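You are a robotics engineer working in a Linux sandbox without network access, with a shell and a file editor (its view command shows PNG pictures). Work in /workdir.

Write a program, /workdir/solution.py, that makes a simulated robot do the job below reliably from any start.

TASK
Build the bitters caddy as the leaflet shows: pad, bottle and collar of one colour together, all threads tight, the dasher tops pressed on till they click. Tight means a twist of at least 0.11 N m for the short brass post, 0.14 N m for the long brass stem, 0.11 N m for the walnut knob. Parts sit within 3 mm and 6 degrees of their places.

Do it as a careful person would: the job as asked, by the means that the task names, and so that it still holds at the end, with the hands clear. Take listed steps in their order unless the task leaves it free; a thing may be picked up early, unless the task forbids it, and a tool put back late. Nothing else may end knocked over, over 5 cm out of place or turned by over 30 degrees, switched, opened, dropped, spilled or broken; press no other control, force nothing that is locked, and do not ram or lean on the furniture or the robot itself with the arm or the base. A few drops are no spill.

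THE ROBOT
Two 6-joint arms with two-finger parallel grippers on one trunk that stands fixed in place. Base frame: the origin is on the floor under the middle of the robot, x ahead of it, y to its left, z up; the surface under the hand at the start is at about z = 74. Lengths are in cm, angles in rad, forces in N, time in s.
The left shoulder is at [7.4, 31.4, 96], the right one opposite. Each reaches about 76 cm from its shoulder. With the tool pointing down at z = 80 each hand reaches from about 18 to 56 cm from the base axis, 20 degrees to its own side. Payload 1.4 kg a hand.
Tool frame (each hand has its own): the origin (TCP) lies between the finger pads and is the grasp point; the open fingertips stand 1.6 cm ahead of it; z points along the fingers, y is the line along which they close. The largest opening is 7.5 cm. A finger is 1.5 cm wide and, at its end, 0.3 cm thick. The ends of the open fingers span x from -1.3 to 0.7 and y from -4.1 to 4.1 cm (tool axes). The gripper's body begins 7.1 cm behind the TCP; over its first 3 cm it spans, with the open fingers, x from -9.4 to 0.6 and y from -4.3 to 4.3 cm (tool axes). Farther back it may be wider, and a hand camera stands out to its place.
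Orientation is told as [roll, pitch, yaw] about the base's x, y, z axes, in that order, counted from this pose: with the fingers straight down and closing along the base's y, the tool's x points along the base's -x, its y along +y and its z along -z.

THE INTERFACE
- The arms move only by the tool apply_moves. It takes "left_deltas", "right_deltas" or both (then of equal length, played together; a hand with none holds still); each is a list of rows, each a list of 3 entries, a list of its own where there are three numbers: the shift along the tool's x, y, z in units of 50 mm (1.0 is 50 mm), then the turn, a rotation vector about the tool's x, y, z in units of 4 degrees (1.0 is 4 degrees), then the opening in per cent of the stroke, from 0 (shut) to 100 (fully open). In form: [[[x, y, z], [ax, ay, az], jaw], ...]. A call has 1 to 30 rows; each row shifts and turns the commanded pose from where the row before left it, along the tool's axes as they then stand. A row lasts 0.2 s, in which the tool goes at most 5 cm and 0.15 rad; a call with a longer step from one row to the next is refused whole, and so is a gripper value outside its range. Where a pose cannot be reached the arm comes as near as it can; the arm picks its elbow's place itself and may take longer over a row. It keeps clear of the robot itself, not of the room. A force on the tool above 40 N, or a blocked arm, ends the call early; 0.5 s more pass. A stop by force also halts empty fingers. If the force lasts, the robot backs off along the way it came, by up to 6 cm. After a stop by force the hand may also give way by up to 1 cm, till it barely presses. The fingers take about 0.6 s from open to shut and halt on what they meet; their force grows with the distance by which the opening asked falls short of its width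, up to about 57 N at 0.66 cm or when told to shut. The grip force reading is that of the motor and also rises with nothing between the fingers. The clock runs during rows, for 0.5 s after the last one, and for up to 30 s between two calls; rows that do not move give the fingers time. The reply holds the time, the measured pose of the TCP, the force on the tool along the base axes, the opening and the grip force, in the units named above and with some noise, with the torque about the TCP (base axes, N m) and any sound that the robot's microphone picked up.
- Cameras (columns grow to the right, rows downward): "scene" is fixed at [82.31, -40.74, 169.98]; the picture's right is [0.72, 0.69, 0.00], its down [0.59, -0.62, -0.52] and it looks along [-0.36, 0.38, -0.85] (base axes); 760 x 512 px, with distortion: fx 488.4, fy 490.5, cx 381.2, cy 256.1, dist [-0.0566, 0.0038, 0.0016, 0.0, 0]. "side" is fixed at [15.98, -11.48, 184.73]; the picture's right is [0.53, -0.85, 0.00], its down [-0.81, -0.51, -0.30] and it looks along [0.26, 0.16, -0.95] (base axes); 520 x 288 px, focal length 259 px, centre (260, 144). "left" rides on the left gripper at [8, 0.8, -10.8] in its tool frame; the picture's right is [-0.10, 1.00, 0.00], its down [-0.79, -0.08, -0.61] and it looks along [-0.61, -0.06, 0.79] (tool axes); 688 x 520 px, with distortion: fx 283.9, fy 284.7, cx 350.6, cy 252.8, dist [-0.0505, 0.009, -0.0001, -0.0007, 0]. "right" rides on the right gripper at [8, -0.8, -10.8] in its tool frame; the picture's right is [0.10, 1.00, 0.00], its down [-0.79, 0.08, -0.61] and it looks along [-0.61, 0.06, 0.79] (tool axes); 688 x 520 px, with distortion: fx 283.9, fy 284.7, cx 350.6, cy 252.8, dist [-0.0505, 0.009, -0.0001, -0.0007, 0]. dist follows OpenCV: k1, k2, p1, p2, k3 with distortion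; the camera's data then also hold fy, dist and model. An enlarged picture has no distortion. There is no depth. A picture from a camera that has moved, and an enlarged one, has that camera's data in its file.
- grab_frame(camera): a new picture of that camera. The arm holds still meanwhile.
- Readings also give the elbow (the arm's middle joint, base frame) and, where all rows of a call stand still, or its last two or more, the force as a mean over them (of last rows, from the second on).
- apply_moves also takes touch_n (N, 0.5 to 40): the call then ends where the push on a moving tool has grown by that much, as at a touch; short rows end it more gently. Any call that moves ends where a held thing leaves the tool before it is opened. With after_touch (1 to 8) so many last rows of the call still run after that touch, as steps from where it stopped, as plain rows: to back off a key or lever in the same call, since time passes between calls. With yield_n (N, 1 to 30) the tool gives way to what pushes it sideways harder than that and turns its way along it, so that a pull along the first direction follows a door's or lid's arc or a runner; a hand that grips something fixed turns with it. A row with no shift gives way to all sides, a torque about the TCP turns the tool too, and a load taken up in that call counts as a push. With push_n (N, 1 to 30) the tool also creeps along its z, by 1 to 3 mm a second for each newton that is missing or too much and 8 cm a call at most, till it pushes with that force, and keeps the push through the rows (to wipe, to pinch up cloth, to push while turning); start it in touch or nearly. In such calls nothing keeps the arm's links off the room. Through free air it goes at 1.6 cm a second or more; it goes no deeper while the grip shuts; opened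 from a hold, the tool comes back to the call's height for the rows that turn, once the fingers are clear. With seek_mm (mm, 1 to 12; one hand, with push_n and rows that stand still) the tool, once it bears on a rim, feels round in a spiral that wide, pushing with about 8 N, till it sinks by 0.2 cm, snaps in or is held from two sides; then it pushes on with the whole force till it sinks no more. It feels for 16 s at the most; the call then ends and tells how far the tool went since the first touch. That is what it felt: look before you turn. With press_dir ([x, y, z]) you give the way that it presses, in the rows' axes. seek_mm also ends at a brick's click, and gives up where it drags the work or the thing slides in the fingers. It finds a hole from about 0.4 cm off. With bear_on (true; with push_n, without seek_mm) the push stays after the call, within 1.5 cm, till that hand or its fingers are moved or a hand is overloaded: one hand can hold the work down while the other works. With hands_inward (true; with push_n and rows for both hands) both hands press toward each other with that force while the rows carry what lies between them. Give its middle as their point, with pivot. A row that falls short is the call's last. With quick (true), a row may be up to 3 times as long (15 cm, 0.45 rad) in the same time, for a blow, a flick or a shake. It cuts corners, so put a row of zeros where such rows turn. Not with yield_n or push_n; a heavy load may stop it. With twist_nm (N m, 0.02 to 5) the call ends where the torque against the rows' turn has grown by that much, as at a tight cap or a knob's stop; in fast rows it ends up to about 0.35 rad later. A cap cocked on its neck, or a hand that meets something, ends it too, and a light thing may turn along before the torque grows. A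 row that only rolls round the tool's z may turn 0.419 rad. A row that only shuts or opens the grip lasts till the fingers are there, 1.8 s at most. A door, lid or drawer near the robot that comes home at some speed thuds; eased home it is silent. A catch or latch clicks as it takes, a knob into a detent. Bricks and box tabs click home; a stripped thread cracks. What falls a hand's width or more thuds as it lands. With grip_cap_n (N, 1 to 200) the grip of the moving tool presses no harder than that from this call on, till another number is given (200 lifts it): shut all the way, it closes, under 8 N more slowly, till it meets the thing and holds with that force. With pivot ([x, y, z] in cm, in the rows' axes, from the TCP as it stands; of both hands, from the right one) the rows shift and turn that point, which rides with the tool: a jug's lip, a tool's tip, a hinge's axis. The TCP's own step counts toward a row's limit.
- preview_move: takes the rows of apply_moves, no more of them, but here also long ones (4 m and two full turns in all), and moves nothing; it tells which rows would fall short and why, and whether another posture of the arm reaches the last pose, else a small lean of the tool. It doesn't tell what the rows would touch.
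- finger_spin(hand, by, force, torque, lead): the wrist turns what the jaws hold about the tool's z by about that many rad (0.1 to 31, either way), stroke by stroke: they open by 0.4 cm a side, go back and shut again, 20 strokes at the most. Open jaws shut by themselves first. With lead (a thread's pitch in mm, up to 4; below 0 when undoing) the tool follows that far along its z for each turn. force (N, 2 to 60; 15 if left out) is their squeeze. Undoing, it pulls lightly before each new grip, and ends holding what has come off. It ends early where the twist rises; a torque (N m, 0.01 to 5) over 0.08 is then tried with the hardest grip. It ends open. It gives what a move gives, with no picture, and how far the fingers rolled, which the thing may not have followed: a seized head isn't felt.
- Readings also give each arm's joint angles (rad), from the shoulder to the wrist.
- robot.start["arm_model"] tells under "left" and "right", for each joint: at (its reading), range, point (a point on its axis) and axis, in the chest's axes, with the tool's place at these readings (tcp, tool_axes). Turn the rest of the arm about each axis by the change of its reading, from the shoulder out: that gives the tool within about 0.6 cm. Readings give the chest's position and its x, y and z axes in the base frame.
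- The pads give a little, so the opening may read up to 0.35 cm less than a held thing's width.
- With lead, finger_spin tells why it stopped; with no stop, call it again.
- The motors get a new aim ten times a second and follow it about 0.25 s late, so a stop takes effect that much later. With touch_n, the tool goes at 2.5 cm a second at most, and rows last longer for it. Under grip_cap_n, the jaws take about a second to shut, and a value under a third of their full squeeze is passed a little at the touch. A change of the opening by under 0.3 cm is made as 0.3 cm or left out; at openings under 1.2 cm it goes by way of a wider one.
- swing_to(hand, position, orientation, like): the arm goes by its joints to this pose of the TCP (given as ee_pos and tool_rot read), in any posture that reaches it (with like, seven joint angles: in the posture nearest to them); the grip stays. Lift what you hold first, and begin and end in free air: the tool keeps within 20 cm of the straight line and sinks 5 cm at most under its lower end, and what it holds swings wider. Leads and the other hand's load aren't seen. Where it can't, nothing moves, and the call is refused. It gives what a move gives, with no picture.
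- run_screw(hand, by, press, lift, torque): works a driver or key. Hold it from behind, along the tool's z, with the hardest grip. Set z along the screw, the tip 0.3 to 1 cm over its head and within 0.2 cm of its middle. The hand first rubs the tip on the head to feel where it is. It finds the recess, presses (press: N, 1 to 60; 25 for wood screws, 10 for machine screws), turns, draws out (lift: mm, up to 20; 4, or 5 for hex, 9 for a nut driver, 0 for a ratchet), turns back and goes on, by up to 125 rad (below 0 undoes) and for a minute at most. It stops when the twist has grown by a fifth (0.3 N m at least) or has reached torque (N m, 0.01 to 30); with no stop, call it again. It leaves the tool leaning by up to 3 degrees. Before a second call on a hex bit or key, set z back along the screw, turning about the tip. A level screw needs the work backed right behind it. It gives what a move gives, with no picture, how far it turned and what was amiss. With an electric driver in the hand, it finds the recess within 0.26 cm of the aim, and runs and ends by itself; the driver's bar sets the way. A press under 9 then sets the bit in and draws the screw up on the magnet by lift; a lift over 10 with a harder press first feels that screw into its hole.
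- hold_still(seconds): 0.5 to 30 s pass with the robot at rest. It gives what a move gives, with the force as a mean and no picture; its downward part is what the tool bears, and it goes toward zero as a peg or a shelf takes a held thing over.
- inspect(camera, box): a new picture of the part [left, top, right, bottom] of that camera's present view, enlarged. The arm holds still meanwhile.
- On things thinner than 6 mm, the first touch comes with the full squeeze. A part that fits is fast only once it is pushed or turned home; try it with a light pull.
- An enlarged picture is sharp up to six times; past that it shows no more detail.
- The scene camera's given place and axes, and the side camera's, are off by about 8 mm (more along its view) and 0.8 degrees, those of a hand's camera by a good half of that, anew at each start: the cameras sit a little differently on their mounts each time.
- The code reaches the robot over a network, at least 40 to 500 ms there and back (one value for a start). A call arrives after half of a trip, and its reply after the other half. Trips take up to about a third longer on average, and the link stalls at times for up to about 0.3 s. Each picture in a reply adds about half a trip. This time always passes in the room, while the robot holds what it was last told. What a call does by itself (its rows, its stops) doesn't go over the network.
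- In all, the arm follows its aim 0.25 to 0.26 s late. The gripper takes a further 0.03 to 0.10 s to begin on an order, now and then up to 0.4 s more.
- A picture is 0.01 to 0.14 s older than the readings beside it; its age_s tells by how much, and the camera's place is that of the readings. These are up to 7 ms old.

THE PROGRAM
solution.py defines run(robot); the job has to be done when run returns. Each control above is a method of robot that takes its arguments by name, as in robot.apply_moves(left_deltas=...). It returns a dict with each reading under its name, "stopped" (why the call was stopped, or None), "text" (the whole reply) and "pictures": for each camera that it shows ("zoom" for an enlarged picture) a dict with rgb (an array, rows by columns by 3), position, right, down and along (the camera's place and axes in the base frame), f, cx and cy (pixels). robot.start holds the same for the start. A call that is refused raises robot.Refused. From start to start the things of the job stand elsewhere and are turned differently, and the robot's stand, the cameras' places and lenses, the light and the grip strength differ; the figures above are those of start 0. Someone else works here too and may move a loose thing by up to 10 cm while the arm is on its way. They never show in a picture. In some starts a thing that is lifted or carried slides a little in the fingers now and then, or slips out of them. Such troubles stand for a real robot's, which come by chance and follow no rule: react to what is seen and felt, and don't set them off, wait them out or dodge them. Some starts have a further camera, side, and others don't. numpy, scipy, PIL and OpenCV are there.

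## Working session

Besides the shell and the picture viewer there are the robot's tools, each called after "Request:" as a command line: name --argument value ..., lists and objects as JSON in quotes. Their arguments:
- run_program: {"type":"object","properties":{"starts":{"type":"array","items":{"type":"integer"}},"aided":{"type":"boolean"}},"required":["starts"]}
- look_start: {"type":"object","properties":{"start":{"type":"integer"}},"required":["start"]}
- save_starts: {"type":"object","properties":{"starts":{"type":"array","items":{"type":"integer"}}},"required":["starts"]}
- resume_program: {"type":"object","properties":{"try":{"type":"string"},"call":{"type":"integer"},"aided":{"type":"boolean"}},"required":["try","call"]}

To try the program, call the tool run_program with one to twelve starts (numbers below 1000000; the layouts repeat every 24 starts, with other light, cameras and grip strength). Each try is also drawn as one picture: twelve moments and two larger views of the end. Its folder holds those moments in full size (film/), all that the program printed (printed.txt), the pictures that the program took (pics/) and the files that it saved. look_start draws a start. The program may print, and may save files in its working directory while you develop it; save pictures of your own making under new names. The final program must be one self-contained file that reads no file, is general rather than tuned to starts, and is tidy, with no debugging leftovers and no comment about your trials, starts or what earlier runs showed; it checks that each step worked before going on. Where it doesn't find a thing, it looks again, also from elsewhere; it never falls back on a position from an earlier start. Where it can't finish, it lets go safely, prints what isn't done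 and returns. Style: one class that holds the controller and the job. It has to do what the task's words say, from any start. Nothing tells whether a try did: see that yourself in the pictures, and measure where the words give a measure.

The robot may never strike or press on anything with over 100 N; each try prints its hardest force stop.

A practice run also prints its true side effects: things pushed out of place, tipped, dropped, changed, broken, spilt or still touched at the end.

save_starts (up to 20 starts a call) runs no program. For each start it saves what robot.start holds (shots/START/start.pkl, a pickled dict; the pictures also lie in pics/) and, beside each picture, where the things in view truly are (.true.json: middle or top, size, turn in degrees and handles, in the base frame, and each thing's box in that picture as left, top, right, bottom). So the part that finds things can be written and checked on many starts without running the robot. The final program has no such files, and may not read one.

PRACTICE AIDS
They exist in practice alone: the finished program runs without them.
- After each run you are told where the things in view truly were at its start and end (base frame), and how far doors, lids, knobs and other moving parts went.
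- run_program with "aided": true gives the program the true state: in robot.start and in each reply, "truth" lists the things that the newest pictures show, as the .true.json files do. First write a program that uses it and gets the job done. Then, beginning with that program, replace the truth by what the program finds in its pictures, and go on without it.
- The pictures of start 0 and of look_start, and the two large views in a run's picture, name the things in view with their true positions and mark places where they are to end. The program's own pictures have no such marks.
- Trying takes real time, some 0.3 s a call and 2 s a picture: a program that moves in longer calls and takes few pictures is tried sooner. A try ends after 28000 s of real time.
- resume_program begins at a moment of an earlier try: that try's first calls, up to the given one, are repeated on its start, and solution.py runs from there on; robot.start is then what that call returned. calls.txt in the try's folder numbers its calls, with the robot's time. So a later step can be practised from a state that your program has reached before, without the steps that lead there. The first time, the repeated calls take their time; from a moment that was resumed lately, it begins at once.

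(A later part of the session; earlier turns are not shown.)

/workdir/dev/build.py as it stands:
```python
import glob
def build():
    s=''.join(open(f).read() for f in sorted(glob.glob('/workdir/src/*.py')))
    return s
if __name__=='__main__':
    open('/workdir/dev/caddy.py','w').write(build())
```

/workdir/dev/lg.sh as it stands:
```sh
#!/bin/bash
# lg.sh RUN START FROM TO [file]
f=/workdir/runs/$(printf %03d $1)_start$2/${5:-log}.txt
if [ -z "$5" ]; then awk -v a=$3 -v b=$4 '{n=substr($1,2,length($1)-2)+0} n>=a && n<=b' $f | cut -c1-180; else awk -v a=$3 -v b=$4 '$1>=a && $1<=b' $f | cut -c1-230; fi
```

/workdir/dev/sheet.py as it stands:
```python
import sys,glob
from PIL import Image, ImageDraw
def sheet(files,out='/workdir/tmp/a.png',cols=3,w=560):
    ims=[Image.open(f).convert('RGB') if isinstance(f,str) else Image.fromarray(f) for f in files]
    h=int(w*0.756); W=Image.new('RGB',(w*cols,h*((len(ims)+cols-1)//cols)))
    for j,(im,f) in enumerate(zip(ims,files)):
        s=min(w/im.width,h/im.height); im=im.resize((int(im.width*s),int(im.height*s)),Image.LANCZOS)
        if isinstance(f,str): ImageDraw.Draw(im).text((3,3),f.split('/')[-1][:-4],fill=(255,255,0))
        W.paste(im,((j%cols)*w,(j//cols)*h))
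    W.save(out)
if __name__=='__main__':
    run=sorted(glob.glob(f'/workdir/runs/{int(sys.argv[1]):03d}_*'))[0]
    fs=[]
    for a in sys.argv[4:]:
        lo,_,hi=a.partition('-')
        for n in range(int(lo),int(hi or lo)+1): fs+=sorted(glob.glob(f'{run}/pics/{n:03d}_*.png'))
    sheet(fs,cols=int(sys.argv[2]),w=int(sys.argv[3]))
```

Request:
run_program --starts '[208,209,210,211,212,213,214,215,216,217,218,219]'

```text
start 208: the program ran to its end; ended at 4430 s after 1577 calls; force stops 0; side effects: none; picture: runs/048_start208/film.png
truly, at the start (base frame, cm): marble caddy base middle [54.4, 2.5, 75.4], turned 47.0 degrees; walnut gallery plate middle [58.8, -32.8, 75.4], turned -91.0 degrees; orange bitters bottle middle [61.3, 33.3, 79.9], turned -90.0 degrees; orange neck collar middle [46.9, 36.6, 75.0], turned -96.0 degrees; red bitters bottle middle [61.3, 45.7, 79.9], turned -90.0 degrees; red neck collar middle [52.8, 27.1, 75.0], turned -90.0 degrees; green bitters bottle middle [61.3, 27.1, 79.9], turned -90.0 degrees; green neck collar middle [48.5, 44.9, 75.0], turned -162.0 degrees; blue bitters bottle middle [58.4, 39.0, 79.9], turned -70.0 degrees; blue neck collar middle [52.8, 33.3, 75.0], turned -90.0 degrees; short brass post middle [57.0, -44.7, 77.6], turned -91.0 degrees; long brass stem middle [62.5, -44.9, 78.4], turned -91.0 degrees; walnut knob middle [46.5, -45.0, 75.8], turned -91.0 degrees; steel dasher top middle [42.2, 43.9, 76.0], turned 52.0 degrees; steel dasher top middle [26.9, 34.9, 75.5], turned 135.0 degrees; steel dasher top middle [35.6, -24.0, 75.5], turned 101.0 degrees
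truly, at the end (base frame, cm): marble caddy base middle [31.9, 0.8, 75.4], turned 48.0 degrees; walnut gallery plate middle [31.9, 0.7, 80.5], turned -43.0 degrees; orange bitters bottle middle [32.2, -5.0, 80.6], turned -146.0 degrees; orange neck collar middle [32.2, -5.0, 83.9], turned 88.0 degrees; red bitters bottle middle [37.7, 1.1, 80.6], turned -144.0 degrees; red neck collar middle [37.7, 1.1, 83.9], turned 47.0 degrees; green bitters bottle middle [31.6, 6.6, 80.6], turned -124.0 degrees; green neck collar middle [31.5, 6.6, 83.9], turned 97.0 degrees; blue bitters bottle middle [26.1, 0.5, 80.6], turned -128.0 degrees; blue neck collar middle [26.1, 0.6, 83.9], turned -166.0 degrees; short brass post middle [31.9, 0.8, 79.1], turned -13.0 degrees; long brass stem middle [31.9, 0.8, 85.3], turned -38.0 degrees; walnut knob middle [31.9, 0.8, 89.7], turned 30.0 degrees; steel dasher top middle [31.6, 6.6, 86.3], turned -49.0 degrees; steel dasher top middle [37.7, 1.1, 86.3], turned 34.0 degrees; steel dasher top middle [26.1, 0.5, 86.3], turned -179.0 degrees
The caddy is built.

start 209: the program ran to its end; ended at 1928 s after 815 calls; force stops 0; side effects: none; picture: runs/048_start209/film.png
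truly, at the start (base frame, cm): marble caddy base middle [45.9, 16.6, 75.4], turned -168.0 degrees; walnut gallery plate middle [58.1, -14.8, 75.4], turned -91.0 degrees; orange bitters bottle middle [61.4, 48.1, 79.9], turned -89.0 degrees; orange neck collar middle [50.3, 55.2, 75.0], turned -34.0 degrees; red bitters bottle middle [61.3, 60.5, 79.9], turned -89.0 degrees; red neck collar middle [53.0, 41.9, 75.0], turned -89.0 degrees; green bitters bottle middle [61.5, 41.9, 79.9], turned -89.0 degrees; green neck collar middle [52.8, 60.4, 75.0], turned -89.0 degrees; blue bitters bottle middle [61.4, 54.3, 79.9], turned -89.0 degrees; blue neck collar middle [52.9, 48.1, 75.0], turned -89.0 degrees; short brass post middle [58.0, -27.6, 75.4], turned 119.0 degrees; long brass stem middle [61.9, -26.8, 78.4], turned -91.0 degrees; walnut knob middle [45.9, -27.1, 75.8], turned -91.0 degrees; steel dasher top middle [45.4, 54.2, 76.0], turned -89.0 degrees; steel dasher top middle [45.5, 44.9, 76.0], turned -89.0 degrees; steel dasher top middle [43.4, -10.3, 76.0], turned 63.0 degrees
truly, at the end (base frame, cm): marble caddy base middle [31.9, 1.1, 75.4], turned -139.0 degrees; walnut gallery plate middle [31.9, 1.1, 80.5], turned -49.0 degrees; orange bitters bottle middle [32.2, 6.9, 80.6], turned -137.0 degrees; orange neck collar middle [32.2, 7.0, 83.9], turned -54.0 degrees; red bitters bottle middle [26.1, 1.6, 80.6], turned 167.0 degrees; red neck collar middle [26.1, 1.7, 83.9], turned -108.0 degrees; green bitters bottle middle [31.5, -4.6, 80.6], turned -153.0 degrees; green neck collar middle [31.5, -4.6, 83.9], turned -178.0 degrees; blue bitters bottle middle [37.7, 0.6, 80.6], turned -164.0 degrees; blue neck collar middle [37.7, 0.6, 83.9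], turned -148.0 degrees; short brass post middle [31.9, 1.1, 79.1], turned 98.0 degrees; long brass stem middle [31.9, 1.1, 85.3], turned -45.0 degrees; walnut knob middle [45.9, -27.1, 75.8], turned -91.0 degrees; steel dasher top middle [45.4, 54.2, 76.0], turned -89.0 degrees; steel dasher top middle [45.5, 44.9, 76.0], turned -89.0 degrees; steel dasher top middle [55.6, -8.8, 75.5], turned 110.0 degrees
Giving up: too many setbacks
Not done: dasher, dasher, dasher, knob

start 210: the program ran to its end; ended at 9731 s after 2333 calls; force stops 0; side effects: none; picture: runs/048_start210/film.png
truly, at the start (base frame, cm): marble caddy base middle [47.1, 1.9, 75.4], turned 141.0 degrees; walnut gallery plate middle [58.3, -26.1, 75.4], turned -90.0 degrees; orange bitters bottle middle [61.3, 38.3, 79.9], turned -90.0 degrees; orange neck collar middle [52.8, 44.5, 75.0], turned -90.0 degrees; red bitters bottle middle [61.3, 50.7, 79.9], turned -90.0 degrees; red neck collar middle [50.7, 30.7, 75.0], turned -71.0 degrees; green bitters bottle middle [61.3, 32.1, 79.9], turned -90.0 degrees; green neck collar middle [52.8, 50.7, 75.0], turned -90.0 degrees; blue bitters bottle middle [58.5, 45.1, 79.9], turned 99.0 degrees; blue neck collar middle [55.9, 37.1, 75.0], turned -112.0 degrees; short brass post middle [52.6, -38.5, 75.4], turned -125.0 degrees; long brass stem middle [62.3, -38.1, 78.4], turned -90.0 degrees; walnut knob middle [46.3, -38.6, 75.8], turned -90.0 degrees; steel dasher top middle [45.3, 44.5, 76.0], turned -90.0 degrees; steel dasher top middle [45.3, 35.2, 76.0], turned -90.0 degrees; steel dasher top middle [35.7, -19.9, 75.5], turned -86.0 degrees
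truly, at the end (base frame, cm): marble caddy base middle [32.7, 0.0, 75.4], turned 138.0 degrees; walnut gallery plate middle [32.7, -0.1, 80.5], turned -43.0 degrees; orange bitters bottle middle [38.6, 0.3, 80.6], turned -134.0 degrees; orange neck collar middle [38.5, 0.3, 83.9], turned -130.0 degrees; red bitters bottle middle [32.5, 5.9, 80.6], turned -151.0 degrees; red neck collar middle [32.5, 5.9, 83.9], turned -85.0 degrees; green bitters bottle middle [26.9, -0.3, 80.6], turned -134.0 degrees; green neck collar middle [26.9, -0.2, 83.9], turned -157.0 degrees; blue bitters bottle middle [33.0, -5.8, 80.6], turned 29.0 degrees; blue neck collar middle [33.0, -5.8, 83.9], turned 179.0 degrees; short brass post middle [32.7, 0.0, 79.1], turned 89.0 degrees; long brass stem middle [32.7, 0.0, 85.3], turned -52.0 degrees; walnut knob middle [46.3, -38.6, 75.8], turned -90.0 degrees; steel dasher top middle [31.9, 34.1, 75.2], turned -164.0 degrees; steel dasher top middle [32.5, 5.9, 86.3], turned -153.0 degrees; steel dasher top middle [26.9, -0.3, 86.3], turned -54.0 degrees
Giving up: too many setbacks
Not done: dasher, knob

start 211: the program ran to its end; ended at 3393 s after 1433 calls; force stops 0; side effects: none; picture: runs/048_start211/film.png
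truly, at the start (base frame, cm): marble caddy base middle [41.9, 10.0, 75.4], turned -134.0 degrees; walnut gallery plate middle [57.9, -24.7, 75.4], turned 91.0 degrees; orange bitters bottle middle [61.3, 38.3, 79.9], turned -90.0 degrees; orange neck collar middle [49.6, 43.6, 75.0], turned -84.0 degrees; red bitters bottle middle [61.3, 50.7, 79.9], turned -90.0 degrees; red neck collar middle [50.0, 32.5, 75.0], turned -166.0 degrees; green bitters bottle middle [61.3, 32.1, 79.9], turned -90.0 degrees; green neck collar middle [55.2, 50.9, 75.0], turned -132.0 degrees; blue bitters bottle middle [61.3, 44.5, 79.9], turned -90.0 degrees; blue neck collar middle [52.8, 38.3, 75.0], turned -90.0 degrees; short brass post middle [54.7, -38.5, 75.4], turned 42.0 degrees; long brass stem middle [62.6, -38.0, 78.4], turned -92.0 degrees; walnut knob middle [46.6, -38.0, 75.8], turned -92.0 degrees; steel dasher top middle [45.3, 44.5, 76.0], turned -90.0 degrees; steel dasher top middle [45.3, 35.2, 76.0], turned -90.0 degrees; steel dasher top middle [46.6, -30.3, 76.0], turned -175.0 degrees
truly, at the end (base frame, cm): marble caddy base middle [30.6, 1.0, 75.4], turned -132.0 degrees; walnut gallery plate middle [30.5, 1.1, 80.5], turned 137.0 degrees; orange bitters bottle middle [30.2, 6.9, 80.6], turned -139.0 degrees; orange neck collar middle [30.2, 6.9, 83.9], turned -47.0 degrees; red bitters bottle middle [24.8, 0.8, 80.6], turned -173.0 degrees; red neck collar middle [24.8, 0.8, 83.9], turned 153.0 degrees; green bitters bottle middle [30.8, -4.7, 80.6], turned -140.0 degrees; green neck collar middle [30.7, -4.7, 83.9], turned 160.0 degrees; blue bitters bottle middle [36.4, 1.4, 80.6], turned -148.0 degrees; blue neck collar middle [36.3, 1.4, 83.9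], turned -158.0 degrees; short brass post middle [30.6, 1.0, 79.1], turned 75.0 degrees; long brass stem middle [30.6, 1.0, 85.3], turned -41.0 degrees; walnut knob middle [30.6, 1.0, 89.7], turned 68.0 degrees; steel dasher top middle [24.8, 0.8, 86.3], turned -174.0 degrees; steel dasher top middle [30.2, 6.9, 86.3], turned -130.0 degrees; steel dasher top middle [36.4, 1.4, 86.3], turned 177.0 degrees
The caddy is built.

start 212: the program ran to its end; ended at 13793 s after 3087 calls; force stops 0; side effects: none; picture: runs/048_start212/film.png
truly, at the start (base frame, cm): marble caddy base middle [54.1, 1.4, 75.4], turned -34.0 degrees; walnut gallery plate middle [58.9, -29.4, 75.4], turned -94.0 degrees; orange bitters bottle middle [61.3, 33.3, 79.9], turned -90.0 degrees; orange neck collar middle [52.8, 39.5, 75.0], turned -90.0 degrees; red bitters bottle middle [61.3, 45.7, 79.9], turned -90.0 degrees; red neck collar middle [50.9, 25.8, 75.0], turned -95.0 degrees; green bitters bottle middle [61.3, 27.1, 79.9], turned -90.0 degrees; green neck collar middle [52.8, 45.7, 75.0], turned -90.0 degrees; blue bitters bottle middle [61.3, 39.5, 79.9], turned -90.0 degrees; blue neck collar middle [49.5, 30.9, 75.0], turned 93.0 degrees; short brass post middle [48.9, -24.9, 75.4], turned 118.0 degrees; long brass stem middle [61.1, -42.8, 78.4], turned -93.0 degrees; walnut knob middle [45.1, -42.6, 75.8], turned -93.0 degrees; steel dasher top middle [29.8, 44.6, 75.5], turned -174.0 degrees; steel dasher top middle [45.3, 30.2, 76.0], turned -90.0 degrees; steel dasher top middle [35.1, -26.4, 75.5], turned 57.0 degrees
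truly, at the end (base frame, cm): marble caddy base middle [31.7, 0.0, 75.4], turned -45.0 degrees; walnut gallery plate middle [31.6, 0.0, 80.5], turned -46.0 degrees; orange bitters bottle middle [25.9, 0.1, 80.6], turned -149.0 degrees; orange neck collar middle [25.8, 0.1, 83.9], turned -87.0 degrees; red bitters bottle middle [31.6, -5.8, 80.6], turned -170.0 degrees; red neck collar middle [31.6, -5.7, 83.9], turned 43.0 degrees; green bitters bottle middle [37.3, 0.0, 80.6], turned -121.0 degrees; green neck collar middle [37.3, 0.1, 83.9], turned -133.0 degrees; blue bitters bottle middle [31.6, 5.9, 80.6], turned -152.0 degrees; blue neck collar middle [31.6, 5.9, 83.9], turned 50.0 degrees; short brass post middle [31.7, 0.0, 79.1], turned 91.0 degrees; long brass stem middle [31.7, 0.0, 85.3], turned -51.0 degrees; walnut knob middle [45.0, -42.6, 75.8], turned -93.0 degrees; steel dasher top middle [28.3, 30.0, 75.5], turned -75.0 degrees; steel dasher top middle [31.6, -5.8, 86.3], turned 90.0 degrees; steel dasher top middle [37.3, 0.0, 86.3], turned 116.0 degrees
Giving up: too many setbacks
Not done: dasher, knob

start 213: the program ran to its end; ended at 2566 s after 1169 calls; force stops 0; side effects: none; picture: runs/048_start213/film.png
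truly, at the start (base frame, cm): marble caddy base middle [42.1, 8.5, 75.4], turned -91.0 degrees; walnut gallery plate middle [59.7, -31.4, 75.4], turned -93.0 degrees; orange bitters bottle middle [61.5, 33.0, 79.9], turned -92.0 degrees; orange neck collar middle [50.2, 38.1, 75.0], turned 179.0 degrees; red bitters bottle middle [61.9, 45.4, 79.9], turned -92.0 degrees; red neck collar middle [49.5, 26.2, 75.0], turned -180.0 degrees; green bitters bottle middle [61.2, 26.8, 79.9], turned -92.0 degrees; green neck collar middle [53.4, 45.7, 75.0], turned -92.0 degrees; blue bitters bottle middle [61.7, 39.2, 79.9], turned -92.0 degrees; blue neck collar middle [50.1, 33.2, 75.0], turned -172.0 degrees; short brass post middle [53.8, -43.6, 75.4], turned -132.0 degrees; long brass stem middle [63.0, -43.6, 78.4], turned -93.0 degrees; walnut knob middle [47.0, -43.1, 75.8], turned -93.0 degrees; steel dasher top middle [45.7, 39.7, 76.0], turned -92.0 degrees; steel dasher top middle [45.4, 30.4, 76.0], turned -92.0 degrees; steel dasher top middle [33.2, -29.2, 75.5], turned -21.0 degrees
truly, at the end (base frame, cm): marble caddy base middle [33.1, 0.1, 75.4], turned -135.0 degrees; walnut gallery plate middle [33.0, 0.1, 80.5], turned -45.0 degrees; orange bitters bottle middle [33.1, 6.0, 80.6], turned -130.0 degrees; orange neck collar middle [33.0, 6.0, 83.9], turned -162.0 degrees; red bitters bottle middle [27.3, 0.1, 80.6], turned -160.0 degrees; red neck collar middle [27.3, 0.2, 83.9], turned 154.0 degrees; green bitters bottle middle [33.2, -5.7, 80.6], turned -134.0 degrees; green neck collar middle [33.2, -5.7, 83.9], turned -161.0 degrees; blue bitters bottle middle [38.8, 0.1, 80.6], turned -135.0 degrees; blue neck collar middle [38.8, 0.1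, 83.9], turned 91.0 degrees; short brass post middle [33.1, 0.1, 79.1], turned 106.0 degrees; long brass stem middle [33.1, 0.1, 85.3], turned -55.0 degrees; walnut knob middle [33.1, 0.1, 89.7], turned 67.0 degrees; steel dasher top middle [27.3, 0.1, 86.3], turned 177.0 degrees; steel dasher top middle [33.1, 6.0, 86.3], turned -76.0 degrees; steel dasher top middle [33.2, -5.7, 86.3], turned 8.0 degrees
The caddy is built.

start 214: the program ran to its end; ended at 2797 s after 1235 calls; force stops 0; side effects: none; picture: runs/048_start214/film.png
truly, at the start (base frame, cm): marble caddy base middle [51.0, 8.9, 75.4], turned 36.0 degrees; walnut gallery plate middle [58.3, -26.1, 75.4], turned -90.0 degrees; orange bitters bottle middle [61.3, 38.3, 79.9], turned -90.0 degrees; orange neck collar middle [55.1, 45.8, 75.0], turned -173.0 degrees; red bitters bottle middle [61.3, 50.7, 79.9], turned -90.0 degrees; red neck collar middle [52.8, 32.1, 75.0], turned -90.0 degrees; green bitters bottle middle [61.3, 32.1, 79.9], turned -90.0 degrees; green neck collar middle [52.8, 50.7, 75.0], turned -90.0 degrees; blue bitters bottle middle [61.3, 44.5, 79.9], turned -90.0 degrees; blue neck collar middle [52.8, 38.3, 75.0], turned -90.0 degrees; short brass post middle [50.3, -38.8, 75.4], turned 84.0 degrees; long brass stem middle [62.3, -38.1, 78.4], turned -90.0 degrees; walnut knob middle [46.3, -38.6, 75.8], turned -90.0 degrees; steel dasher top middle [45.3, 44.5, 76.0], turned -90.0 degrees; steel dasher top middle [45.3, 35.2, 76.0], turned -90.0 degrees; steel dasher top middle [34.2, -19.6, 75.5], turned -120.0 degrees
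truly, at the end (base frame, cm): marble caddy base middle [32.8, 0.2, 75.4], turned 45.0 degrees; walnut gallery plate middle [32.8, 0.2, 80.5], turned -46.0 degrees; orange bitters bottle middle [32.7, -5.5, 80.6], turned -135.0 degrees; orange neck collar middle [32.7, -5.5, 83.9], turned 125.0 degrees; red bitters bottle middle [38.5, 0.2, 80.6], turned 161.0 degrees; red neck collar middle [38.5, 0.2, 84.0], turned -106.0 degrees; green bitters bottle middle [32.9, 6.1, 80.6], turned -118.0 degrees; green neck collar middle [32.8, 6.1, 83.9], turned -150.0 degrees; blue bitters bottle middle [27.0, 0.3, 80.6], turned 176.0 degrees; blue neck collar middle [26.9, 0.3, 83.9], turned 166.0 degrees; short brass post middle [32.8, 0.2, 79.1], turned 86.0 degrees; long brass stem middle [32.8, 0.2, 85.3], turned -40.0 degrees; walnut knob middle [32.8, 0.2, 89.7], turned 47.0 degrees; steel dasher top middle [32.7, -5.5, 86.3], turned -92.0 degrees; steel dasher top middle [32.9, 6.1, 86.3], turned -154.0 degrees; steel dasher top middle [38.5, 0.2, 86.3], turned 159.0 degrees
The caddy is built.

start 215: the program ran to its end; ended at 2537 s after 1152 calls; force stops 0; side effects: none; picture: runs/048_start215/film.png
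truly, at the start (base frame, cm): marble caddy base middle [48.6, 13.1, 75.4], turned -118.0 degrees; walnut gallery plate middle [58.1, -28.9, 75.4], turned -92.0 degrees; orange bitters bottle middle [61.3, 38.3, 79.9], turned -90.0 degrees; orange neck collar middle [52.8, 44.5, 75.0], turned -90.0 degrees; red bitters bottle middle [61.3, 50.7, 79.9], turned -90.0 degrees; red neck collar middle [52.8, 32.1, 75.0], turned -90.0 degrees; green bitters bottle middle [61.3, 32.1, 79.9], turned -90.0 degrees; green neck collar middle [52.8, 50.7, 75.0], turned -90.0 degrees; blue bitters bottle middle [61.3, 44.5, 79.9], turned -90.0 degrees; blue neck collar middle [52.8, 38.3, 75.0], turned -90.0 degrees; short brass post middle [51.8, -42.2, 75.4], turned 38.0 degrees; long brass stem middle [61.7, -41.1, 78.4], turned -92.0 degrees; walnut knob middle [45.7, -41.0, 75.8], turned -92.0 degrees; steel dasher top middle [42.3, 49.2, 76.0], turned 99.0 degrees; steel dasher top middle [45.3, 35.2, 76.0], turned -90.0 degrees; steel dasher top middle [35.1, -26.4, 75.5], turned 73.0 degrees
truly, at the end (base frame, cm): marble caddy base middle [33.2, 1.1, 75.4], turned -133.0 degrees; walnut gallery plate middle [33.3, 1.1, 80.5], turned -46.0 degrees; orange bitters bottle middle [33.1, 6.9, 80.6], turned -133.0 degrees; orange neck collar middle [33.1, 6.9, 83.9], turned -40.0 degrees; red bitters bottle middle [27.4, 1.1, 80.6], turned -163.0 degrees; red neck collar middle [27.3, 1.0, 84.0], turned -150.0 degrees; green bitters bottle middle [33.3, -4.7, 80.6], turned -151.0 degrees; green neck collar middle [33.2, -4.6, 83.9], turned -149.0 degrees; blue bitters bottle middle [39.0, 1.2, 80.6], turned -150.0 degrees; blue neck collar middle [39.0, 1.2, 83.9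], turned -135.0 degrees; short brass post middle [33.2, 1.1, 79.1], turned 58.0 degrees; long brass stem middle [33.2, 1.1, 85.3], turned -47.0 degrees; walnut knob middle [33.2, 1.1, 89.7], turned 86.0 degrees; steel dasher top middle [27.4, 1.1, 86.3], turned 7.0 degrees; steel dasher top middle [33.1, 6.9, 86.3], turned -136.0 degrees; steel dasher top middle [39.0, 1.2, 86.3], turned 56.0 degrees
The caddy is built.

start 216: the program ran to its end; ended at 2848 s after 1105 calls; force stops 0; side effects: none; picture: runs/048_start216/film.png
truly, at the start (base frame, cm): marble caddy base middle [43.2, 9.0, 75.4], turned 157.0 degrees; walnut gallery plate middle [58.6, -26.2, 75.4], turned -87.0 degrees; orange bitters bottle middle [61.3, 38.3, 79.9], turned -90.0 degrees; orange neck collar middle [46.7, 47.4, 75.0], turned -41.0 degrees; red bitters bottle middle [61.3, 50.7, 79.9], turned -90.0 degrees; red neck collar middle [56.3, 30.8, 75.0], turned 93.0 degrees; green bitters bottle middle [61.3, 32.1, 79.9], turned -90.0 degrees; green neck collar middle [52.8, 50.7, 75.0], turned -90.0 degrees; blue bitters bottle middle [61.3, 44.5, 79.9], turned -90.0 degrees; blue neck collar middle [50.6, 36.5, 75.0], turned 147.0 degrees; short brass post middle [57.7, -38.2, 77.6], turned -87.0 degrees; long brass stem middle [63.2, -37.9, 78.4], turned -87.0 degrees; walnut knob middle [47.2, -39.3, 75.8], turned -87.0 degrees; steel dasher top middle [27.2, 38.8, 75.5], turned 37.0 degrees; steel dasher top middle [45.3, 35.2, 76.0], turned -90.0 degrees; steel dasher top middle [35.4, -24.6, 75.5], turned 101.0 degrees
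truly, at the end (base frame, cm): marble caddy base middle [33.6, -0.2, 75.4], turned 138.0 degrees; walnut gallery plate middle [33.6, -0.3, 80.5], turned -44.0 degrees; orange bitters bottle middle [39.3, 0.0, 80.6], turned -134.0 degrees; orange neck collar middle [39.4, 0.1, 84.0], turned -142.0 degrees; red bitters bottle middle [33.4, 5.6, 80.6], turned -140.0 degrees; red neck collar middle [33.3, 5.6, 83.9], turned 162.0 degrees; green bitters bottle middle [27.8, -0.5, 80.6], turned -149.0 degrees; green neck collar middle [27.7, -0.4, 83.9], turned 173.0 degrees; blue bitters bottle middle [33.7, -6.0, 80.6], turned -176.0 degrees; blue neck collar middle [33.7, -6.1, 83.9], turned -13.0 degrees; short brass post middle [33.6, -0.2, 79.1], turned -13.0 degrees; long brass stem middle [33.6, -0.2, 85.3], turned -46.0 degrees; walnut knob middle [33.6, -0.2, 89.7], turned 95.0 degrees; steel dasher top middle [39.3, 0.0, 86.3], turned -108.0 degrees; steel dasher top middle [33.4, 5.6, 86.3], turned -131.0 degrees; steel dasher top middle [33.7, -6.0, 86.3], turned 128.0 degrees
The caddy is built.

start 217: the program ran to its end; ended at 3928 s after 1589 calls; force stops 0; side effects: none; picture: runs/048_start217/film.png
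truly, at the start (base frame, cm): marble caddy base middle [45.0, 6.4, 75.4], turned -133.0 degrees; walnut gallery plate middle [58.3, -26.1, 75.4], turned -90.0 degrees; orange bitters bottle middle [61.3, 37.9, 79.9], turned -92.0 degrees; orange neck collar middle [52.9, 44.3, 75.0], turned -92.0 degrees; red bitters bottle middle [61.6, 50.3, 79.9], turned -92.0 degrees; red neck collar middle [50.2, 31.2, 75.0], turned -80.0 degrees; green bitters bottle middle [61.1, 31.7, 79.9], turned -92.0 degrees; green neck collar middle [53.1, 50.5, 75.0], turned -92.0 degrees; blue bitters bottle middle [61.4, 44.1, 79.9], turned -92.0 degrees; blue neck collar middle [52.8, 38.1, 75.0], turned -92.0 degrees; short brass post middle [51.0, -39.1, 75.4], turned -102.0 degrees; long brass stem middle [62.3, -38.1, 78.4], turned -90.0 degrees; walnut knob middle [46.3, -38.6, 75.8], turned -90.0 degrees; steel dasher top middle [45.4, 44.5, 76.0], turned -92.0 degrees; steel dasher top middle [45.2, 35.2, 76.0], turned -92.0 degrees; steel dasher top middle [45.3, -29.4, 76.0], turned 112.0 degrees
truly, at the end (base frame, cm): marble caddy base middle [31.8, 0.8, 75.4], turned -133.0 degrees; walnut gallery plate middle [31.8, 0.9, 80.5], turned -44.0 degrees; orange bitters bottle middle [31.6, 6.5, 80.6], turned -135.0 degrees; orange neck collar middle [31.6, 6.5, 83.9], turned -27.0 degrees; red bitters bottle middle [26.0, 0.6, 80.6], turned -177.0 degrees; red neck collar middle [26.0, 0.7, 83.9], turned -117.0 degrees; green bitters bottle middle [32.1, -4.9, 80.6], turned 136.0 degrees; green neck collar middle [32.1, -4.9, 83.9], turned -162.0 degrees; blue bitters bottle middle [37.5, 1.1, 80.6], turned -150.0 degrees; blue neck collar middle [37.5, 1.1, 83.9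], turned -178.0 degrees; short brass post middle [31.8, 0.8, 79.1], turned 52.0 degrees; long brass stem middle [31.8, 0.8, 85.3], turned -54.0 degrees; walnut knob middle [31.8, 0.8, 89.7], turned 68.0 degrees; steel dasher top middle [32.1, -4.9, 86.3], turned 101.0 degrees; steel dasher top middle [26.0, 0.6, 86.3], turned -131.0 degrees; steel dasher top middle [31.6, 6.5, 86.3], turned 163.0 degrees
The caddy is built.

start 218: the program ran to its end; ended at 3252 s after 1303 calls; force stops 0; side effects: none; picture: runs/048_start218/film.png
truly, at the start (base frame, cm): marble caddy base middle [52.8, 13.8, 75.4], turned 173.0 degrees; walnut gallery plate middle [60.2, -21.1, 75.4], turned -92.0 degrees; orange bitters bottle middle [61.3, 43.1, 79.9], turned -91.0 degrees; orange neck collar middle [50.0, 49.4, 75.0], turned 107.0 degrees; red bitters bottle middle [61.5, 55.5, 79.9], turned -91.0 degrees; red neck collar middle [52.6, 37.1, 75.0], turned -91.0 degrees; green bitters bottle middle [61.1, 36.9, 79.9], turned -91.0 degrees; green neck collar middle [53.0, 55.7, 75.0], turned -91.0 degrees; blue bitters bottle middle [61.4, 49.3, 79.9], turned -91.0 degrees; blue neck collar middle [52.8, 43.3, 75.0], turned -91.0 degrees; short brass post middle [58.3, -33.0, 77.6], turned -92.0 degrees; long brass stem middle [63.8, -33.2, 78.4], turned -92.0 degrees; walnut knob middle [47.8, -33.2, 75.8], turned -92.0 degrees; steel dasher top middle [45.0, 54.2, 76.0], turned 132.0 degrees; steel dasher top middle [45.2, 40.3, 76.0], turned -91.0 degrees; steel dasher top middle [35.4, -21.2, 75.5], turned 173.0 degrees
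truly, at the end (base frame, cm): marble caddy base middle [31.5, -0.3, 75.4], turned 139.0 degrees; walnut gallery plate middle [31.5, -0.3, 80.5], turned -42.0 degrees; orange bitters bottle middle [37.1, 0.1, 80.6], turned -132.0 degrees; orange neck collar middle [37.1, 0.2, 83.9], turned -121.0 degrees; red bitters bottle middle [31.0, 5.6, 80.6], turned -167.0 degrees; red neck collar middle [31.0, 5.5, 83.9], turned -133.0 degrees; green bitters bottle middle [25.7, -0.6, 80.6], turned -165.0 degrees; green neck collar middle [25.8, -0.6, 83.9], turned -163.0 degrees; blue bitters bottle middle [31.9, -6.0, 80.6], turned -164.0 degrees; blue neck collar middle [31.9, -6.0, 83.9], turned -161.0 degrees; short brass post middle [31.5, -0.3, 79.1], turned -7.0 degrees; long brass stem middle [31.5, -0.2, 85.3], turned -48.0 degrees; walnut knob middle [31.5, -0.2, 89.7], turned -21.0 degrees; steel dasher top middle [31.9, -6.0, 86.3], turned 33.0 degrees; steel dasher top middle [25.7, -0.6, 86.3], turned 177.0 degrees; steel dasher top middle [31.0, 5.6, 86.3], turned -91.0 degrees
The caddy is built.

start 219: the program ran to its end; ended at 3203 s after 1441 calls; force stops 0; side effects: none; picture: runs/048_start219/film.png
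truly, at the start (base frame, cm): marble caddy base middle [52.1, 3.4, 75.4], turned 119.0 degrees; walnut gallery plate middle [58.6, -30.4, 75.4], turned -90.0 degrees; orange bitters bottle middle [61.3, 33.3, 79.9], turned -90.0 degrees; orange neck collar middle [52.8, 39.5, 75.0], turned -90.0 degrees; red bitters bottle middle [61.3, 45.7, 79.9], turned -90.0 degrees; red neck collar middle [55.8, 25.8, 75.0], turned -118.0 degrees; green bitters bottle middle [61.3, 27.1, 79.9], turned -90.0 degrees; green neck collar middle [52.8, 45.7, 75.0], turned -90.0 degrees; blue bitters bottle middle [61.3, 39.5, 79.9], turned -90.0 degrees; blue neck collar middle [50.7, 32.3, 75.0], turned -166.0 degrees; short brass post middle [52.8, -42.3, 75.4], turned 56.0 degrees; long brass stem middle [62.6, -42.4, 78.4], turned -90.0 degrees; walnut knob middle [46.6, -42.9, 75.8], turned -90.0 degrees; steel dasher top middle [46.3, 44.8, 76.0], turned -50.0 degrees; steel dasher top middle [45.3, 30.2, 76.0], turned -90.0 degrees; steel dasher top middle [45.8, -24.2, 76.0], turned -116.0 degrees
truly, at the end (base frame, cm): marble caddy base middle [31.5, 0.1, 75.4], turned 136.0 degrees; walnut gallery plate middle [31.5, 0.1, 80.5], turned -46.0 degrees; orange bitters bottle middle [37.3, 0.0, 80.6], turned -133.0 degrees; orange neck collar middle [37.3, 0.0, 83.9], turned -105.0 degrees; red bitters bottle middle [31.5, 5.9, 80.6], turned -146.0 degrees; red neck collar middle [31.4, 5.8, 83.9], turned -26.0 degrees; green bitters bottle middle [25.7, 0.1, 80.6], turned -145.0 degrees; green neck collar middle [25.7, 0.1, 83.9], turned -148.0 degrees; blue bitters bottle middle [31.5, -5.7, 80.6], turned -147.0 degrees; blue neck collar middle [31.5, -5.7, 83.9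], turned -176.0 degrees; short brass post middle [31.5, 0.1, 79.1], turned 54.0 degrees; long brass stem middle [31.5, 0.0, 85.3], turned -49.0 degrees; walnut knob middle [31.5, 0.0, 89.7], turned 71.0 degrees; steel dasher top middle [25.7, 0.1, 86.3], turned -136.0 degrees; steel dasher top middle [31.5, 5.9, 86.3], turned -88.0 degrees; steel dasher top middle [31.5, -5.7, 86.3], turned -58.0 degrees
The caddy is built.
```

```bash
cd /workdir; python3 dev/final.py | tail -1 | sed 's/kw never read [a-zA-Z_]*; //g'; head -5 solution.py; for s in 208 209 210 211 212 213 214 215 216 217 218 219; do echo "== $s $(grep '=====' runs/048_start$s/log.txt | tail -1)"; grep SETBACK runs/048_start$s/log.txt | cut -c1-150; done
```

```text
1350 lines
"""Builds the bitters caddy with two soft arms, guided by their hand cameras.

Lengths are in cm, angles in rad, and a pose is a 4 x 4 matrix. Every part is a solid model whose
edges are fitted to the pictures. The same models tell what hides what, and what would touch what.
"""
== 208 [1575] ===== before regain t=4423 cpu=803
[590] SETBACK TEST DROP green collar lift 3.3 at [49.7 44.3 77.5]
[743] SETBACK TEST DROP dasher carry 0.40 at [ 45.5 -20.5  84. ]
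[999] SETBACK the dasher isn't as it was seen
[1004] SETBACK the dasher isn't as it was seen
[1009] SETBACK the dasher isn't as it was seen
[1037] SETBACK the dasher isn't as it was seen
[1115] SETBACK the dasher isn't as it was seen
[1191] SETBACK the dasher isn't as it was seen
[1330] SETBACK TEST DROP dasher lift 3.9 at [ 25.3 -34.8  77.6]
== 209 [815] ===== before regain t=1928 cpu=129
[692] SETBACK TEST DROP orange collar carry 0.65 at [45.4 17.9 87.5]
[781] SETBACK TEST DROP dasher carry 0.26 at [41.9 -9.4 80.7]
[790] SETBACK the dasher isn't as it was seen
[805] SETBACK the dasher isn't as it was seen
[807] SETBACK the hand can't get at the dasher
[810] SETBACK the hand can't get at the dasher
[811] SETBACK the hand can't get at the dasher
[812] SETBACK the hand can't get at the dasher
[813] SETBACK the hand can't get at the dasher
[814] SETBACK the hand can't get at the dasher
[815] SETBACK the hand can't get at the dasher
== 210 [2333] ===== before regain t=9731 cpu=5149
[681] SETBACK the fingers rest on something beside the red collar
[711] SETBACK TEST DROP red collar carry 0.49 at [43.4 16.3 83. ]
[805] SETBACK TEST DROP dasher lift 3.3 at [ 36.2 -27.6  77.2]
[931] SETBACK TEST DROP dasher carry 0.44 at [46.1 27.7 82.9]
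[1109] SETBACK the dasher isn't as it was seen
[1138] SETBACK the dasher isn't as it was seen
[1357] SETBACK the dasher isn't to be found
[1505] SETBACK the dasher isn't as it was seen
[1619] SETBACK the dasher isn't as it was seen
[1858] SETBACK the dasher isn't to be found
[2019] SETBACK the dasher isn't as it was seen
[2100] SETBACK the dasher isn't as it was seen
[2333] SETBACK the dasher isn't to be found
== 211 [1431] ===== before regain t=3386 cpu=569
[747] SETBACK TEST DROP dasher carry 0.45 at [ 35.9 -16.1  84.3]
[809] SETBACK TEST DROP dasher carry 0.42 at [42.4 19.9 84.1]
[1035] SETBACK the dasher isn't as it was seen
[1040] SETBACK the dasher isn't as it was seen
[1221] SETBACK TEST DROP knob carry 0.14 at [ 47.1 -36.3  79.7]
== 212 [3083] ===== before regain t=13784 cpu=8618
[689] SETBACK the fingers rest on something beside the red collar
[709] SETBACK the fingers rest on something beside the red collar
[729] SETBACK the fingers rest on something beside the red collar
[895] SETBACK TEST DROP dasher lift 4.2 at [29.2 44.6 77.9]
[1232] SETBACK the dasher isn't to be found
[1458] SETBACK the dasher isn't to be found
[1686] SETBACK the dasher isn't to be found
[1922] SETBACK the dasher isn't to be found
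[2154] SETBACK the dasher isn't to be found
[2378] SETBACK the dasher isn't to be found
[2606] SETBACK the dasher isn't to be found
[2836] SETBACK the dasher isn't to be found
[3011] SETBACK the dasher isn't as it was seen
[3083] SETBACK TEST DROP dasher carry 0.21 at [27.6 30.9 79.6]
== 213 [1167] ===== before regain t=2559 cpu=124
[105] SETBACK stopped in row 7 (right hand): the held thing left the tool; the commanded pose is now the measured one
[307] SETBACK TEST DROP blue bottle lift 3.5 at [60.3 39.2 76.7]
[403] SETBACK stopped in row 9 (left hand): the held thing left the tool; the commanded pose is now the measured one
[796] SETBACK TEST DROP dasher carry 0.14 at [ 37.8 -32.8  78.8]
[851] SETBACK TEST DROP dasher lift 4.4 at [ 32.2 -29.3  78.2]
== 214 [1233] ===== before regain t=2790 cpu=182
[346] SETBACK the fingers missed the red bottle
[735] SETBACK TEST DROP dasher carry 0.21 at [ 33.2 -25.2  81.5]
[792] SETBACK TEST DROP dasher carry 0.25 at [ 29.4 -21.8  87. ]
[904] SETBACK the dasher isn't as it was seen
== 215 [1150] ===== before regain t=2530 cpu=124
[446] SETBACK TEST DROP brass stem carry 0.43 at [ 55.7 -22.4  82.7]
[766] SETBACK TEST DROP dasher carry 0.23 at [ 42.3 -27.9  79.3]
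[864] SETBACK TEST DROP dasher lift 3.6 at [44.4 35.  78.1]
[938] SETBACK the knob hasn't caught its thread
[957] SETBACK the knob hasn't caught its thread
== 216 [1102] ===== before regain t=2836 cpu=104
[583] SETBACK TEST DROP green collar carry 0.14 at [51.6 49.9 79. ]
[708] SETBACK TEST DROP dasher lift 3.7 at [ 35.1 -24.   77.3]
[765] SETBACK TEST DROP dasher carry 0.13 at [ 43.2 -25.8  80.5]
[813] SETBACK the dasher isn't as it was seen
== 217 [1587] ===== before regain t=3921 cpu=625
[316] SETBACK TEST DROP green bottle lift 3.2 at [60.6 31.8 76.5]
[335] SETBACK stopped in row 5 (left hand): the held thing left the tool; the commanded pose is now the measured one
[421] SETBACK the fingers missed the green bottle
[441] SETBACK stopped in row 10 (left hand): the held thing left the tool; the commanded pose is now the measured one
[473] SETBACK stopped in row 10 (left hand): the held thing left the tool; the commanded pose is now the measured one
[1015] SETBACK TEST DROP dasher carry 0.48 at [ 42.3 -18.3  83.3]
[1336] SETBACK TEST DROP dasher carry 0.42 at [ 36.6 -23.   84.4]
== 218 [1301] ===== before regain t=3245 cpu=399
[715] SETBACK TEST DROP dasher lift 3.3 at [46.2 39.5 77.4]
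[769] SETBACK the fingers missed the dasher
[776] SETBACK the dasher isn't as it was seen
[795] SETBACK TEST DROP dasher lift 3.5 at [ 27.3 -19.1  77. ]
== 219 [1439] ===== before regain t=3196 cpu=231
[584] SETBACK TEST DROP blue collar lift 4.5 at [51.  32.1 78.5]
[675] SETBACK the fingers rest on something beside the red collar
[761] SETBACK TEST DROP dasher carry 0.27 at [ 37.1 -21.1  80.6]
[1005] SETBACK the dasher isn't as it was seen
[1069] SETBACK TEST DROP dasher lift 3.3 at [ 24.9 -34.3  77. ]
[1143] SETBACK the dasher isn't as it was seen
```

```bash
cd /workdir; dev/lg.sh 48 209 781 810 | cut -c1-150 | head -30; echo; dev/lg.sh 48 212 895 1010 | cut -c1-150 | grep -v "dasher None" | head -20;  dev/lg.sh 48 212 2836 3083 | cut -c1-150 | grep -v "dasher None" | head -40; echo; dev/lg.sh 48 210 931 1140 | cut -c1-150 | grep -v "dasher None\|^ \[\|views" | head -50
```

```text
[781] SETBACK TEST DROP dasher carry 0.26 at [41.9 -9.4 80.7]
[781] ===== before regain t=1834 cpu=90
[783] install dasher
[786]   recognise dasher [55.2 -8.7 74.1  0.   0.1  0.9]
[787]   hold [54.9 -8.9 76.1] tilt 21 q [ 0.41  1.08  1.06  0.65  1.53 -0.12]
[790]     saw dasher False 0.43 [0. 0. 0. 0. 0. 0.]
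[790]   recognise dasher None
[790] SETBACK the dasher isn't as it was seen
[790] ===== before regain t=1850 cpu=108
[791] install dasher
[793]   recognise dasher None
[795]   recognise dasher None
[797]   recognise dasher None
[799]   recognise dasher None
[801]   recognise dasher [55.2 -8.7 74.1  0.   0.1 -1.3]
[802]   hold [54.9 -8.9 76.1] tilt 21 q [ 0.41  1.08  1.07  0.64  1.55 -0.08]
[805]     saw dasher False 0.44 [0. 0. 0. 0. 0. 0.]
[805]   recognise dasher [ 54.6  -9.   76.2 -16.  122.5   8.6]
[805] SETBACK the dasher isn't as it was seen
[805] ===== before regain t=1892 cpu=129
[806] install dasher
[807] SETBACK the hand can't get at the dasher
[807] ===== before regain t=1914 cpu=129
[809] install dasher
[810] SETBACK the hand can't get at the dasher
[810] ===== before regain t=1923 cpu=129
[810] install dasher

[895] SETBACK TEST DROP dasher lift 4.2 at [29.2 44.6 77.9]
[895] ===== before regain t=2025 cpu=110
[897] install dasher
[939] ===== prepared t=2090 cpu=123
[939] [[ 0.58  0.03  0.75 -1.59  1.45 -2.43 -0.85 -0.35  0.42  0.13  0.26  0.05  0.03 -0.   -0.02]
[939] views [11, 7] rms [0.37 0.6  0.64 0.13 0.15 0.16] max [1.02 1.21 1.56 0.3  0.32 0.3 ] base [ 31.315  -0.279  74.167   0.227   0.289 -45.095]
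[964]   recognise knob [ 44.2 -43.4  73.9  -0.3   0.3   1. ]
[964]   recognise dasher [45.1 30.2 73.8 -0.1  0.2  0.1]
[964] ===== surveyed t=2117 cpu=138
[965]   hold [45.1 30.3 75.8] tilt 0 q [-0.07  0.89  1.46  0.81  1.54  0.5 ]
[968]     saw dasher True 0.88 [-0.36 -0.09  0.34  0.47  0.74 -0.97]
[968]   hold [44.8 30.1 76.2] tilt 1 q [-0.07  0.88  1.46  0.83  1.55  0.49]
[971]     saw dasher True 0.86 [-0.06 -0.06  0.11  0.04 -0.08 -0.15]
[981]     held 1.08 [-0.   -0.01 -0.11  0.18  0.2   0.  ] grasp [   0.    -0.     1.9   46.6 -173.7   -0.3]
[981]     caddy True 0.52 [-0.1   0.1  -0.11 -0.43 -0.18 -0.45]
[981]     saw red bottle True 1.06 [-0.02 -0.01  0.   -0.02 -0.11  0.  ]
[984]     caddy True 0.52 [0.04 0.08 0.05 0.04 0.08 0.16]
[984]     saw red bottle True 0.98 [ 0.01  0.01  0.   -0.01 -0.   -0.  ]
[990] PROBE near dasher left heading -96 fk [-1.5 -0.3 15. ]
[992] PROBE wiggle0 dasher left heading -96 fk [-3.  -1.9  2.5]
[2836]   recognise knob [ 44.2 -43.4  73.8  -0.4   0.2   0.5]
[2836] ===== surveyed t=12630 cpu=7867
[2836] SETBACK the dasher isn't to be found
[2836] ===== before regain t=12630 cpu=7867
[2836] install dasher
[2877] ===== prepared t=12700 cpu=7879
[2877] [[ 0.58  0.03  0.75 -1.59  1.45 -2.43 -0.85 -0.35  0.42  0.13  0.26  0.05  0.03 -0.   -0.02]
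[2877] views [11, 7] rms [0.37 0.6  0.64 0.13 0.15 0.16] max [1.02 1.21 1.56 0.3  0.32 0.3 ] base [ 31.25   -0.098  74.108  -0.099   0.045 -45.384]
[2902]   recognise knob [ 44.1 -43.2  73.6  -0.4   0.1   0.3]
[2902] ===== surveyed t=12727 cpu=7888
[2935]   recognise dasher [ 63.3 -22.5  76.3  99.2  88.5 -53.4]
[2937]     saw dasher False 0.19 [0. 0. 0. 0. 0. 0.]
[2943]   recognise dasher [ 53.6 -21.8  76.   98.3  89.7 -52.3]
[2945]     saw dasher False 0.32 [0. 0. 0. 0. 0. 0.]
[2947]   recognise dasher [ 65.6 -25.5  76.1 152.8  16.8 -81.8]
[2949]     saw dasher False 0.4 [0. 0. 0. 0. 0. 0.]
[2949] ===== prepared t=13245 cpu=8329
[2949] [[ 0.58  0.03  0.75 -1.59  1.45 -2.43 -0.85 -0.35  0.42  0.13  0.26  0.05  0.03 -0.   -0.02]
[2949] views [11, 7] rms [0.37 0.6  0.64 0.13 0.15 0.16] max [1.02 1.21 1.56 0.3  0.32 0.3 ] base [ 31.25   -0.098  74.108  -0.099   0.045 -45.384]
[2974]   recognise knob [ 43.9 -43.4  73.9  -0.4   0.3  -0.1]
[2974] ===== surveyed t=13273 cpu=8339
[2978]   recognise dasher [ 53.3  26.4  76.1  41.9 118.1 -22.3]
[2980]     saw dasher False 0.28 [0. 0. 0. 0. 0. 0.]
[2984]   recognise dasher [  66.7   25.    76.1 -150.2   23.    80.2]
[2986]     saw dasher False 0.51 [0. 0. 0. 0. 0. 0.]
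[2990]   recognise dasher [  66.7   25.3   76.3 -155.2   10.6   82.9]
[2992]     saw dasher False 0.56 [0. 0. 0. 0. 0. 0.]
[2994]   recognise dasher [  66.5   25.3   76.3 -149.4   25.    79.7]
[2996]     saw dasher False 0.45 [0. 0. 0. 0. 0. 0.]
[2998]   recognise dasher [ 62.2  25.7  76.1  14.  123.3  -7.4]
[3000]     saw dasher False 0.42 [0. 0. 0. 0. 0. 0.]
[3002]   recognise dasher [ 29.6  44.9  75.2 -11.   89.2  11. ]
[3004]     saw dasher False 0.56 [0. 0. 0. 0. 0. 0.]
[3006]   recognise dasher [29.8 45.1 74.   0.2 -0.  -0.7]
[3007]   hold [29.7 45.  76.1] tilt 10 q [-0.55  0.44  2.26  0.28  1.5  -0.25]
[3011]     saw dasher False 0.33 [0. 0. 0. 0. 0. 0.]
[3011]   recognise dasher [29.6 44.4 75.  -8.9 89.2  9. ]
[3011] SETBACK the dasher isn't as it was seen
[3011] ===== before regain t=13605 cpu=8607
[3012] install dasher

[931] SETBACK TEST DROP dasher carry 0.44 at [46.1 27.7 82.9]
[931] ===== before regain t=2272 cpu=98
[933] install dasher
[974] ===== prepared t=2348 cpu=110
[974] [[ 0.94 -0.25  1.13 -1.02  0.26 -1.12 -0.86  0.28  0.26  0.05  0.58  0.12 -0.02 -0.02 -0.  ]
[999]   recognise knob [ 44.7 -39.   74.2  -0.2   0.1  -0.5]
[999] ===== surveyed t=2380 cpu=119
[1009]   recognise dasher [ 62.8  29.1  76.   -7.9 123.6   4.3]
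[1011]     saw dasher False 0.39 [0. 0. 0. 0. 0. 0.]
[1013]   recognise dasher [ 63.1  28.9  76.1  -8.2 123.5   4.4]
[1015]     saw dasher False 0.35 [0. 0. 0. 0. 0. 0.]
[1036]   recognise dasher [ 46.4  21.6  76.1 -82.2 100.7  43.9]
[1039]     saw dasher False 0.56 [0. 0. 0. 0. 0. 0.]
[1044]   recognise dasher [ 56.5 -42.   75.4  70.8  68.6 -70.5]
[1046]     saw dasher False 0.21 [0. 0. 0. 0. 0. 0.]
[1048]   recognise dasher [ 63.  -42.6  76.1  -3.5 123.6   1.9]
[1050]     saw dasher False 0.37 [0. 0. 0. 0. 0. 0.]
[1052] ===== prepared t=2996 cpu=639
[1052] [[ 0.94 -0.25  1.13 -1.02  0.26 -1.12 -0.86  0.28  0.26  0.05  0.58  0.12 -0.02 -0.02 -0.  ]
[1077]   recognise knob [ 44.6 -39.1  74.2  -0.2   0.1  -0.1]
[1077] ===== surveyed t=3051 cpu=647
[1079]   recognise dasher [  66.4   29.8   76.3 -155.4    9.9   83.1]
[1081]     saw dasher False 0.43 [0. 0. 0. 0. 0. 0.]
[1083]   recognise dasher [ 45.9  22.3  75.8 -91.   95.   48.6]
[1085]     saw dasher False 0.6 [0. 0. 0. 0. 0. 0.]
[1089]   recognise dasher [ 46.   22.1  75.9 -89.7  95.9  47.9]
[1091]     saw dasher False 0.61 [0. 0. 0. 0. 0. 0.]
[1093]   recognise dasher [ 45.3  23.6  76.2  60.2 111.7 -32.1]
[1095]     saw dasher False 0.54 [0. 0. 0. 0. 0. 0.]
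[1097]   recognise dasher [ 63.1  30.2  76.2  29.1 120.9 -15.6]
[1099]     saw dasher False 0.44 [0. 0. 0. 0. 0. 0.]
[1101]   recognise dasher [ 46.2  22.   75.7 -95.8  91.6  51. ]
[1103]     saw dasher False 0.61 [0. 0. 0. 0. 0. 0.]
[1105]   recognise dasher [45.4 23.  74.5  0.1 -0.  -0.2]
[1106]   hold [45.4 23.  76.6] tilt 0 q [ 0.22  0.9   1.41  0.84  1.57 -0.53]
[1109]     saw dasher False 0.25 [0. 0. 0. 0. 0. 0.]
[1109]   recognise dasher [ 46.   21.7  75.6 -91.9  93.7  49.7]
[1109] SETBACK the dasher isn't as it was seen
[1109] ===== before regain t=3345 cpu=880
[1110] install dasher
[1111]   hold [46.  22.5 76.4] tilt 3 q [ 0.25  0.81  1.56  0.75  1.51 -1.3 ]
[1114]     saw dasher True 0.84 [-0.03 -0.07 -0.01  0.18 -0.05  0.38]
[1114]   hold [45.9 22.5 76.4] tilt 3 q [ 0.25  0.81  1.56  0.75  1.51 -1.29]
[1118]     saw dasher True 0.78 [ 0.03  0.1  -0.    0.35 -0.03  0.11]
[1124]     held 0.8 [-0.07 -0.03 -0.14 -0.02 -0.11  0.03] grasp [ -0.9  -0.    0.6  89.8  -0.1 155.9]
[1128]     held 0.86 [ 0.   -0.   -0.   -0.02  0.04  0.02] grasp [ -0.9  -0.    0.6  89.9  -0.  155.9]
[1130]   set down [ 0.06 -0.42  0.07  0.05 -0.11 -0.84] [-0.07, 0.06, 0.01]
[1134]   hold [31.  33.9 76.3] tilt 42 q [0.15 0.45 2.33 0.5  2.29 1.81]
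[1138]     saw dasher False 0.5 [0. 0. 0. 0. 0. 0.]
[1138] SETBACK the dasher isn't as it was seen
```

```bash
cd /workdir; cat dev/show.py; ls runs/048_start212 | grep -c shot_; ls runs/048_start212/shot_9[0-2]*.pkl runs/048_start212/shot_89*.pkl
```

```text
import sys,glob,os
from sheet import sheet
from harness import raw_file
run=sorted(glob.glob(f'/workdir/runs/{int(sys.argv[1].split(":")[0]):03d}_start'+(sys.argv[1].split(':')[1] if ':' in sys.argv[1] else '*')))[0]
fs=[]
for a in sys.argv[4:]:
    raw=a.endswith('r'); lo,_,hi=a.rstrip('r').partition('-')
    for n in range(int(lo),int(hi or lo)+1):
        f=f'{run}/fit_{n:04d}.jpg'
        fs+=[f] if os.path.exists(f) and not raw else [x for x in [raw_file(run,n)] if x]
names=[os.path.basename(f) for f in fs]; print(names)
sheet(fs,cols=int(sys.argv[2]),w=int(sys.argv[3]))
1142
runs/048_start212/shot_90.pkl
runs/048_start212/shot_900.pkl
runs/048_start212/shot_902.pkl
runs/048_start212/shot_904.pkl
runs/048_start212/shot_906.pkl
runs/048_start212/shot_908.pkl
runs/048_start212/shot_910.pkl
runs/048_start212/shot_912.pkl
runs/048_start212/shot_914.pkl
runs/048_start212/shot_916.pkl
runs/048_start212/shot_918.pkl
runs/048_start212/shot_92.pkl
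runs/048_start212/shot_920.pkl
runs/048_start212/shot_922.pkl
runs/048_start212/shot_924.pkl
runs/048_start212/shot_927.pkl
runs/048_start212/shot_929.pklls: cannot access 'runs/048_start212/shot_89*.pkl': No such file or directory
```

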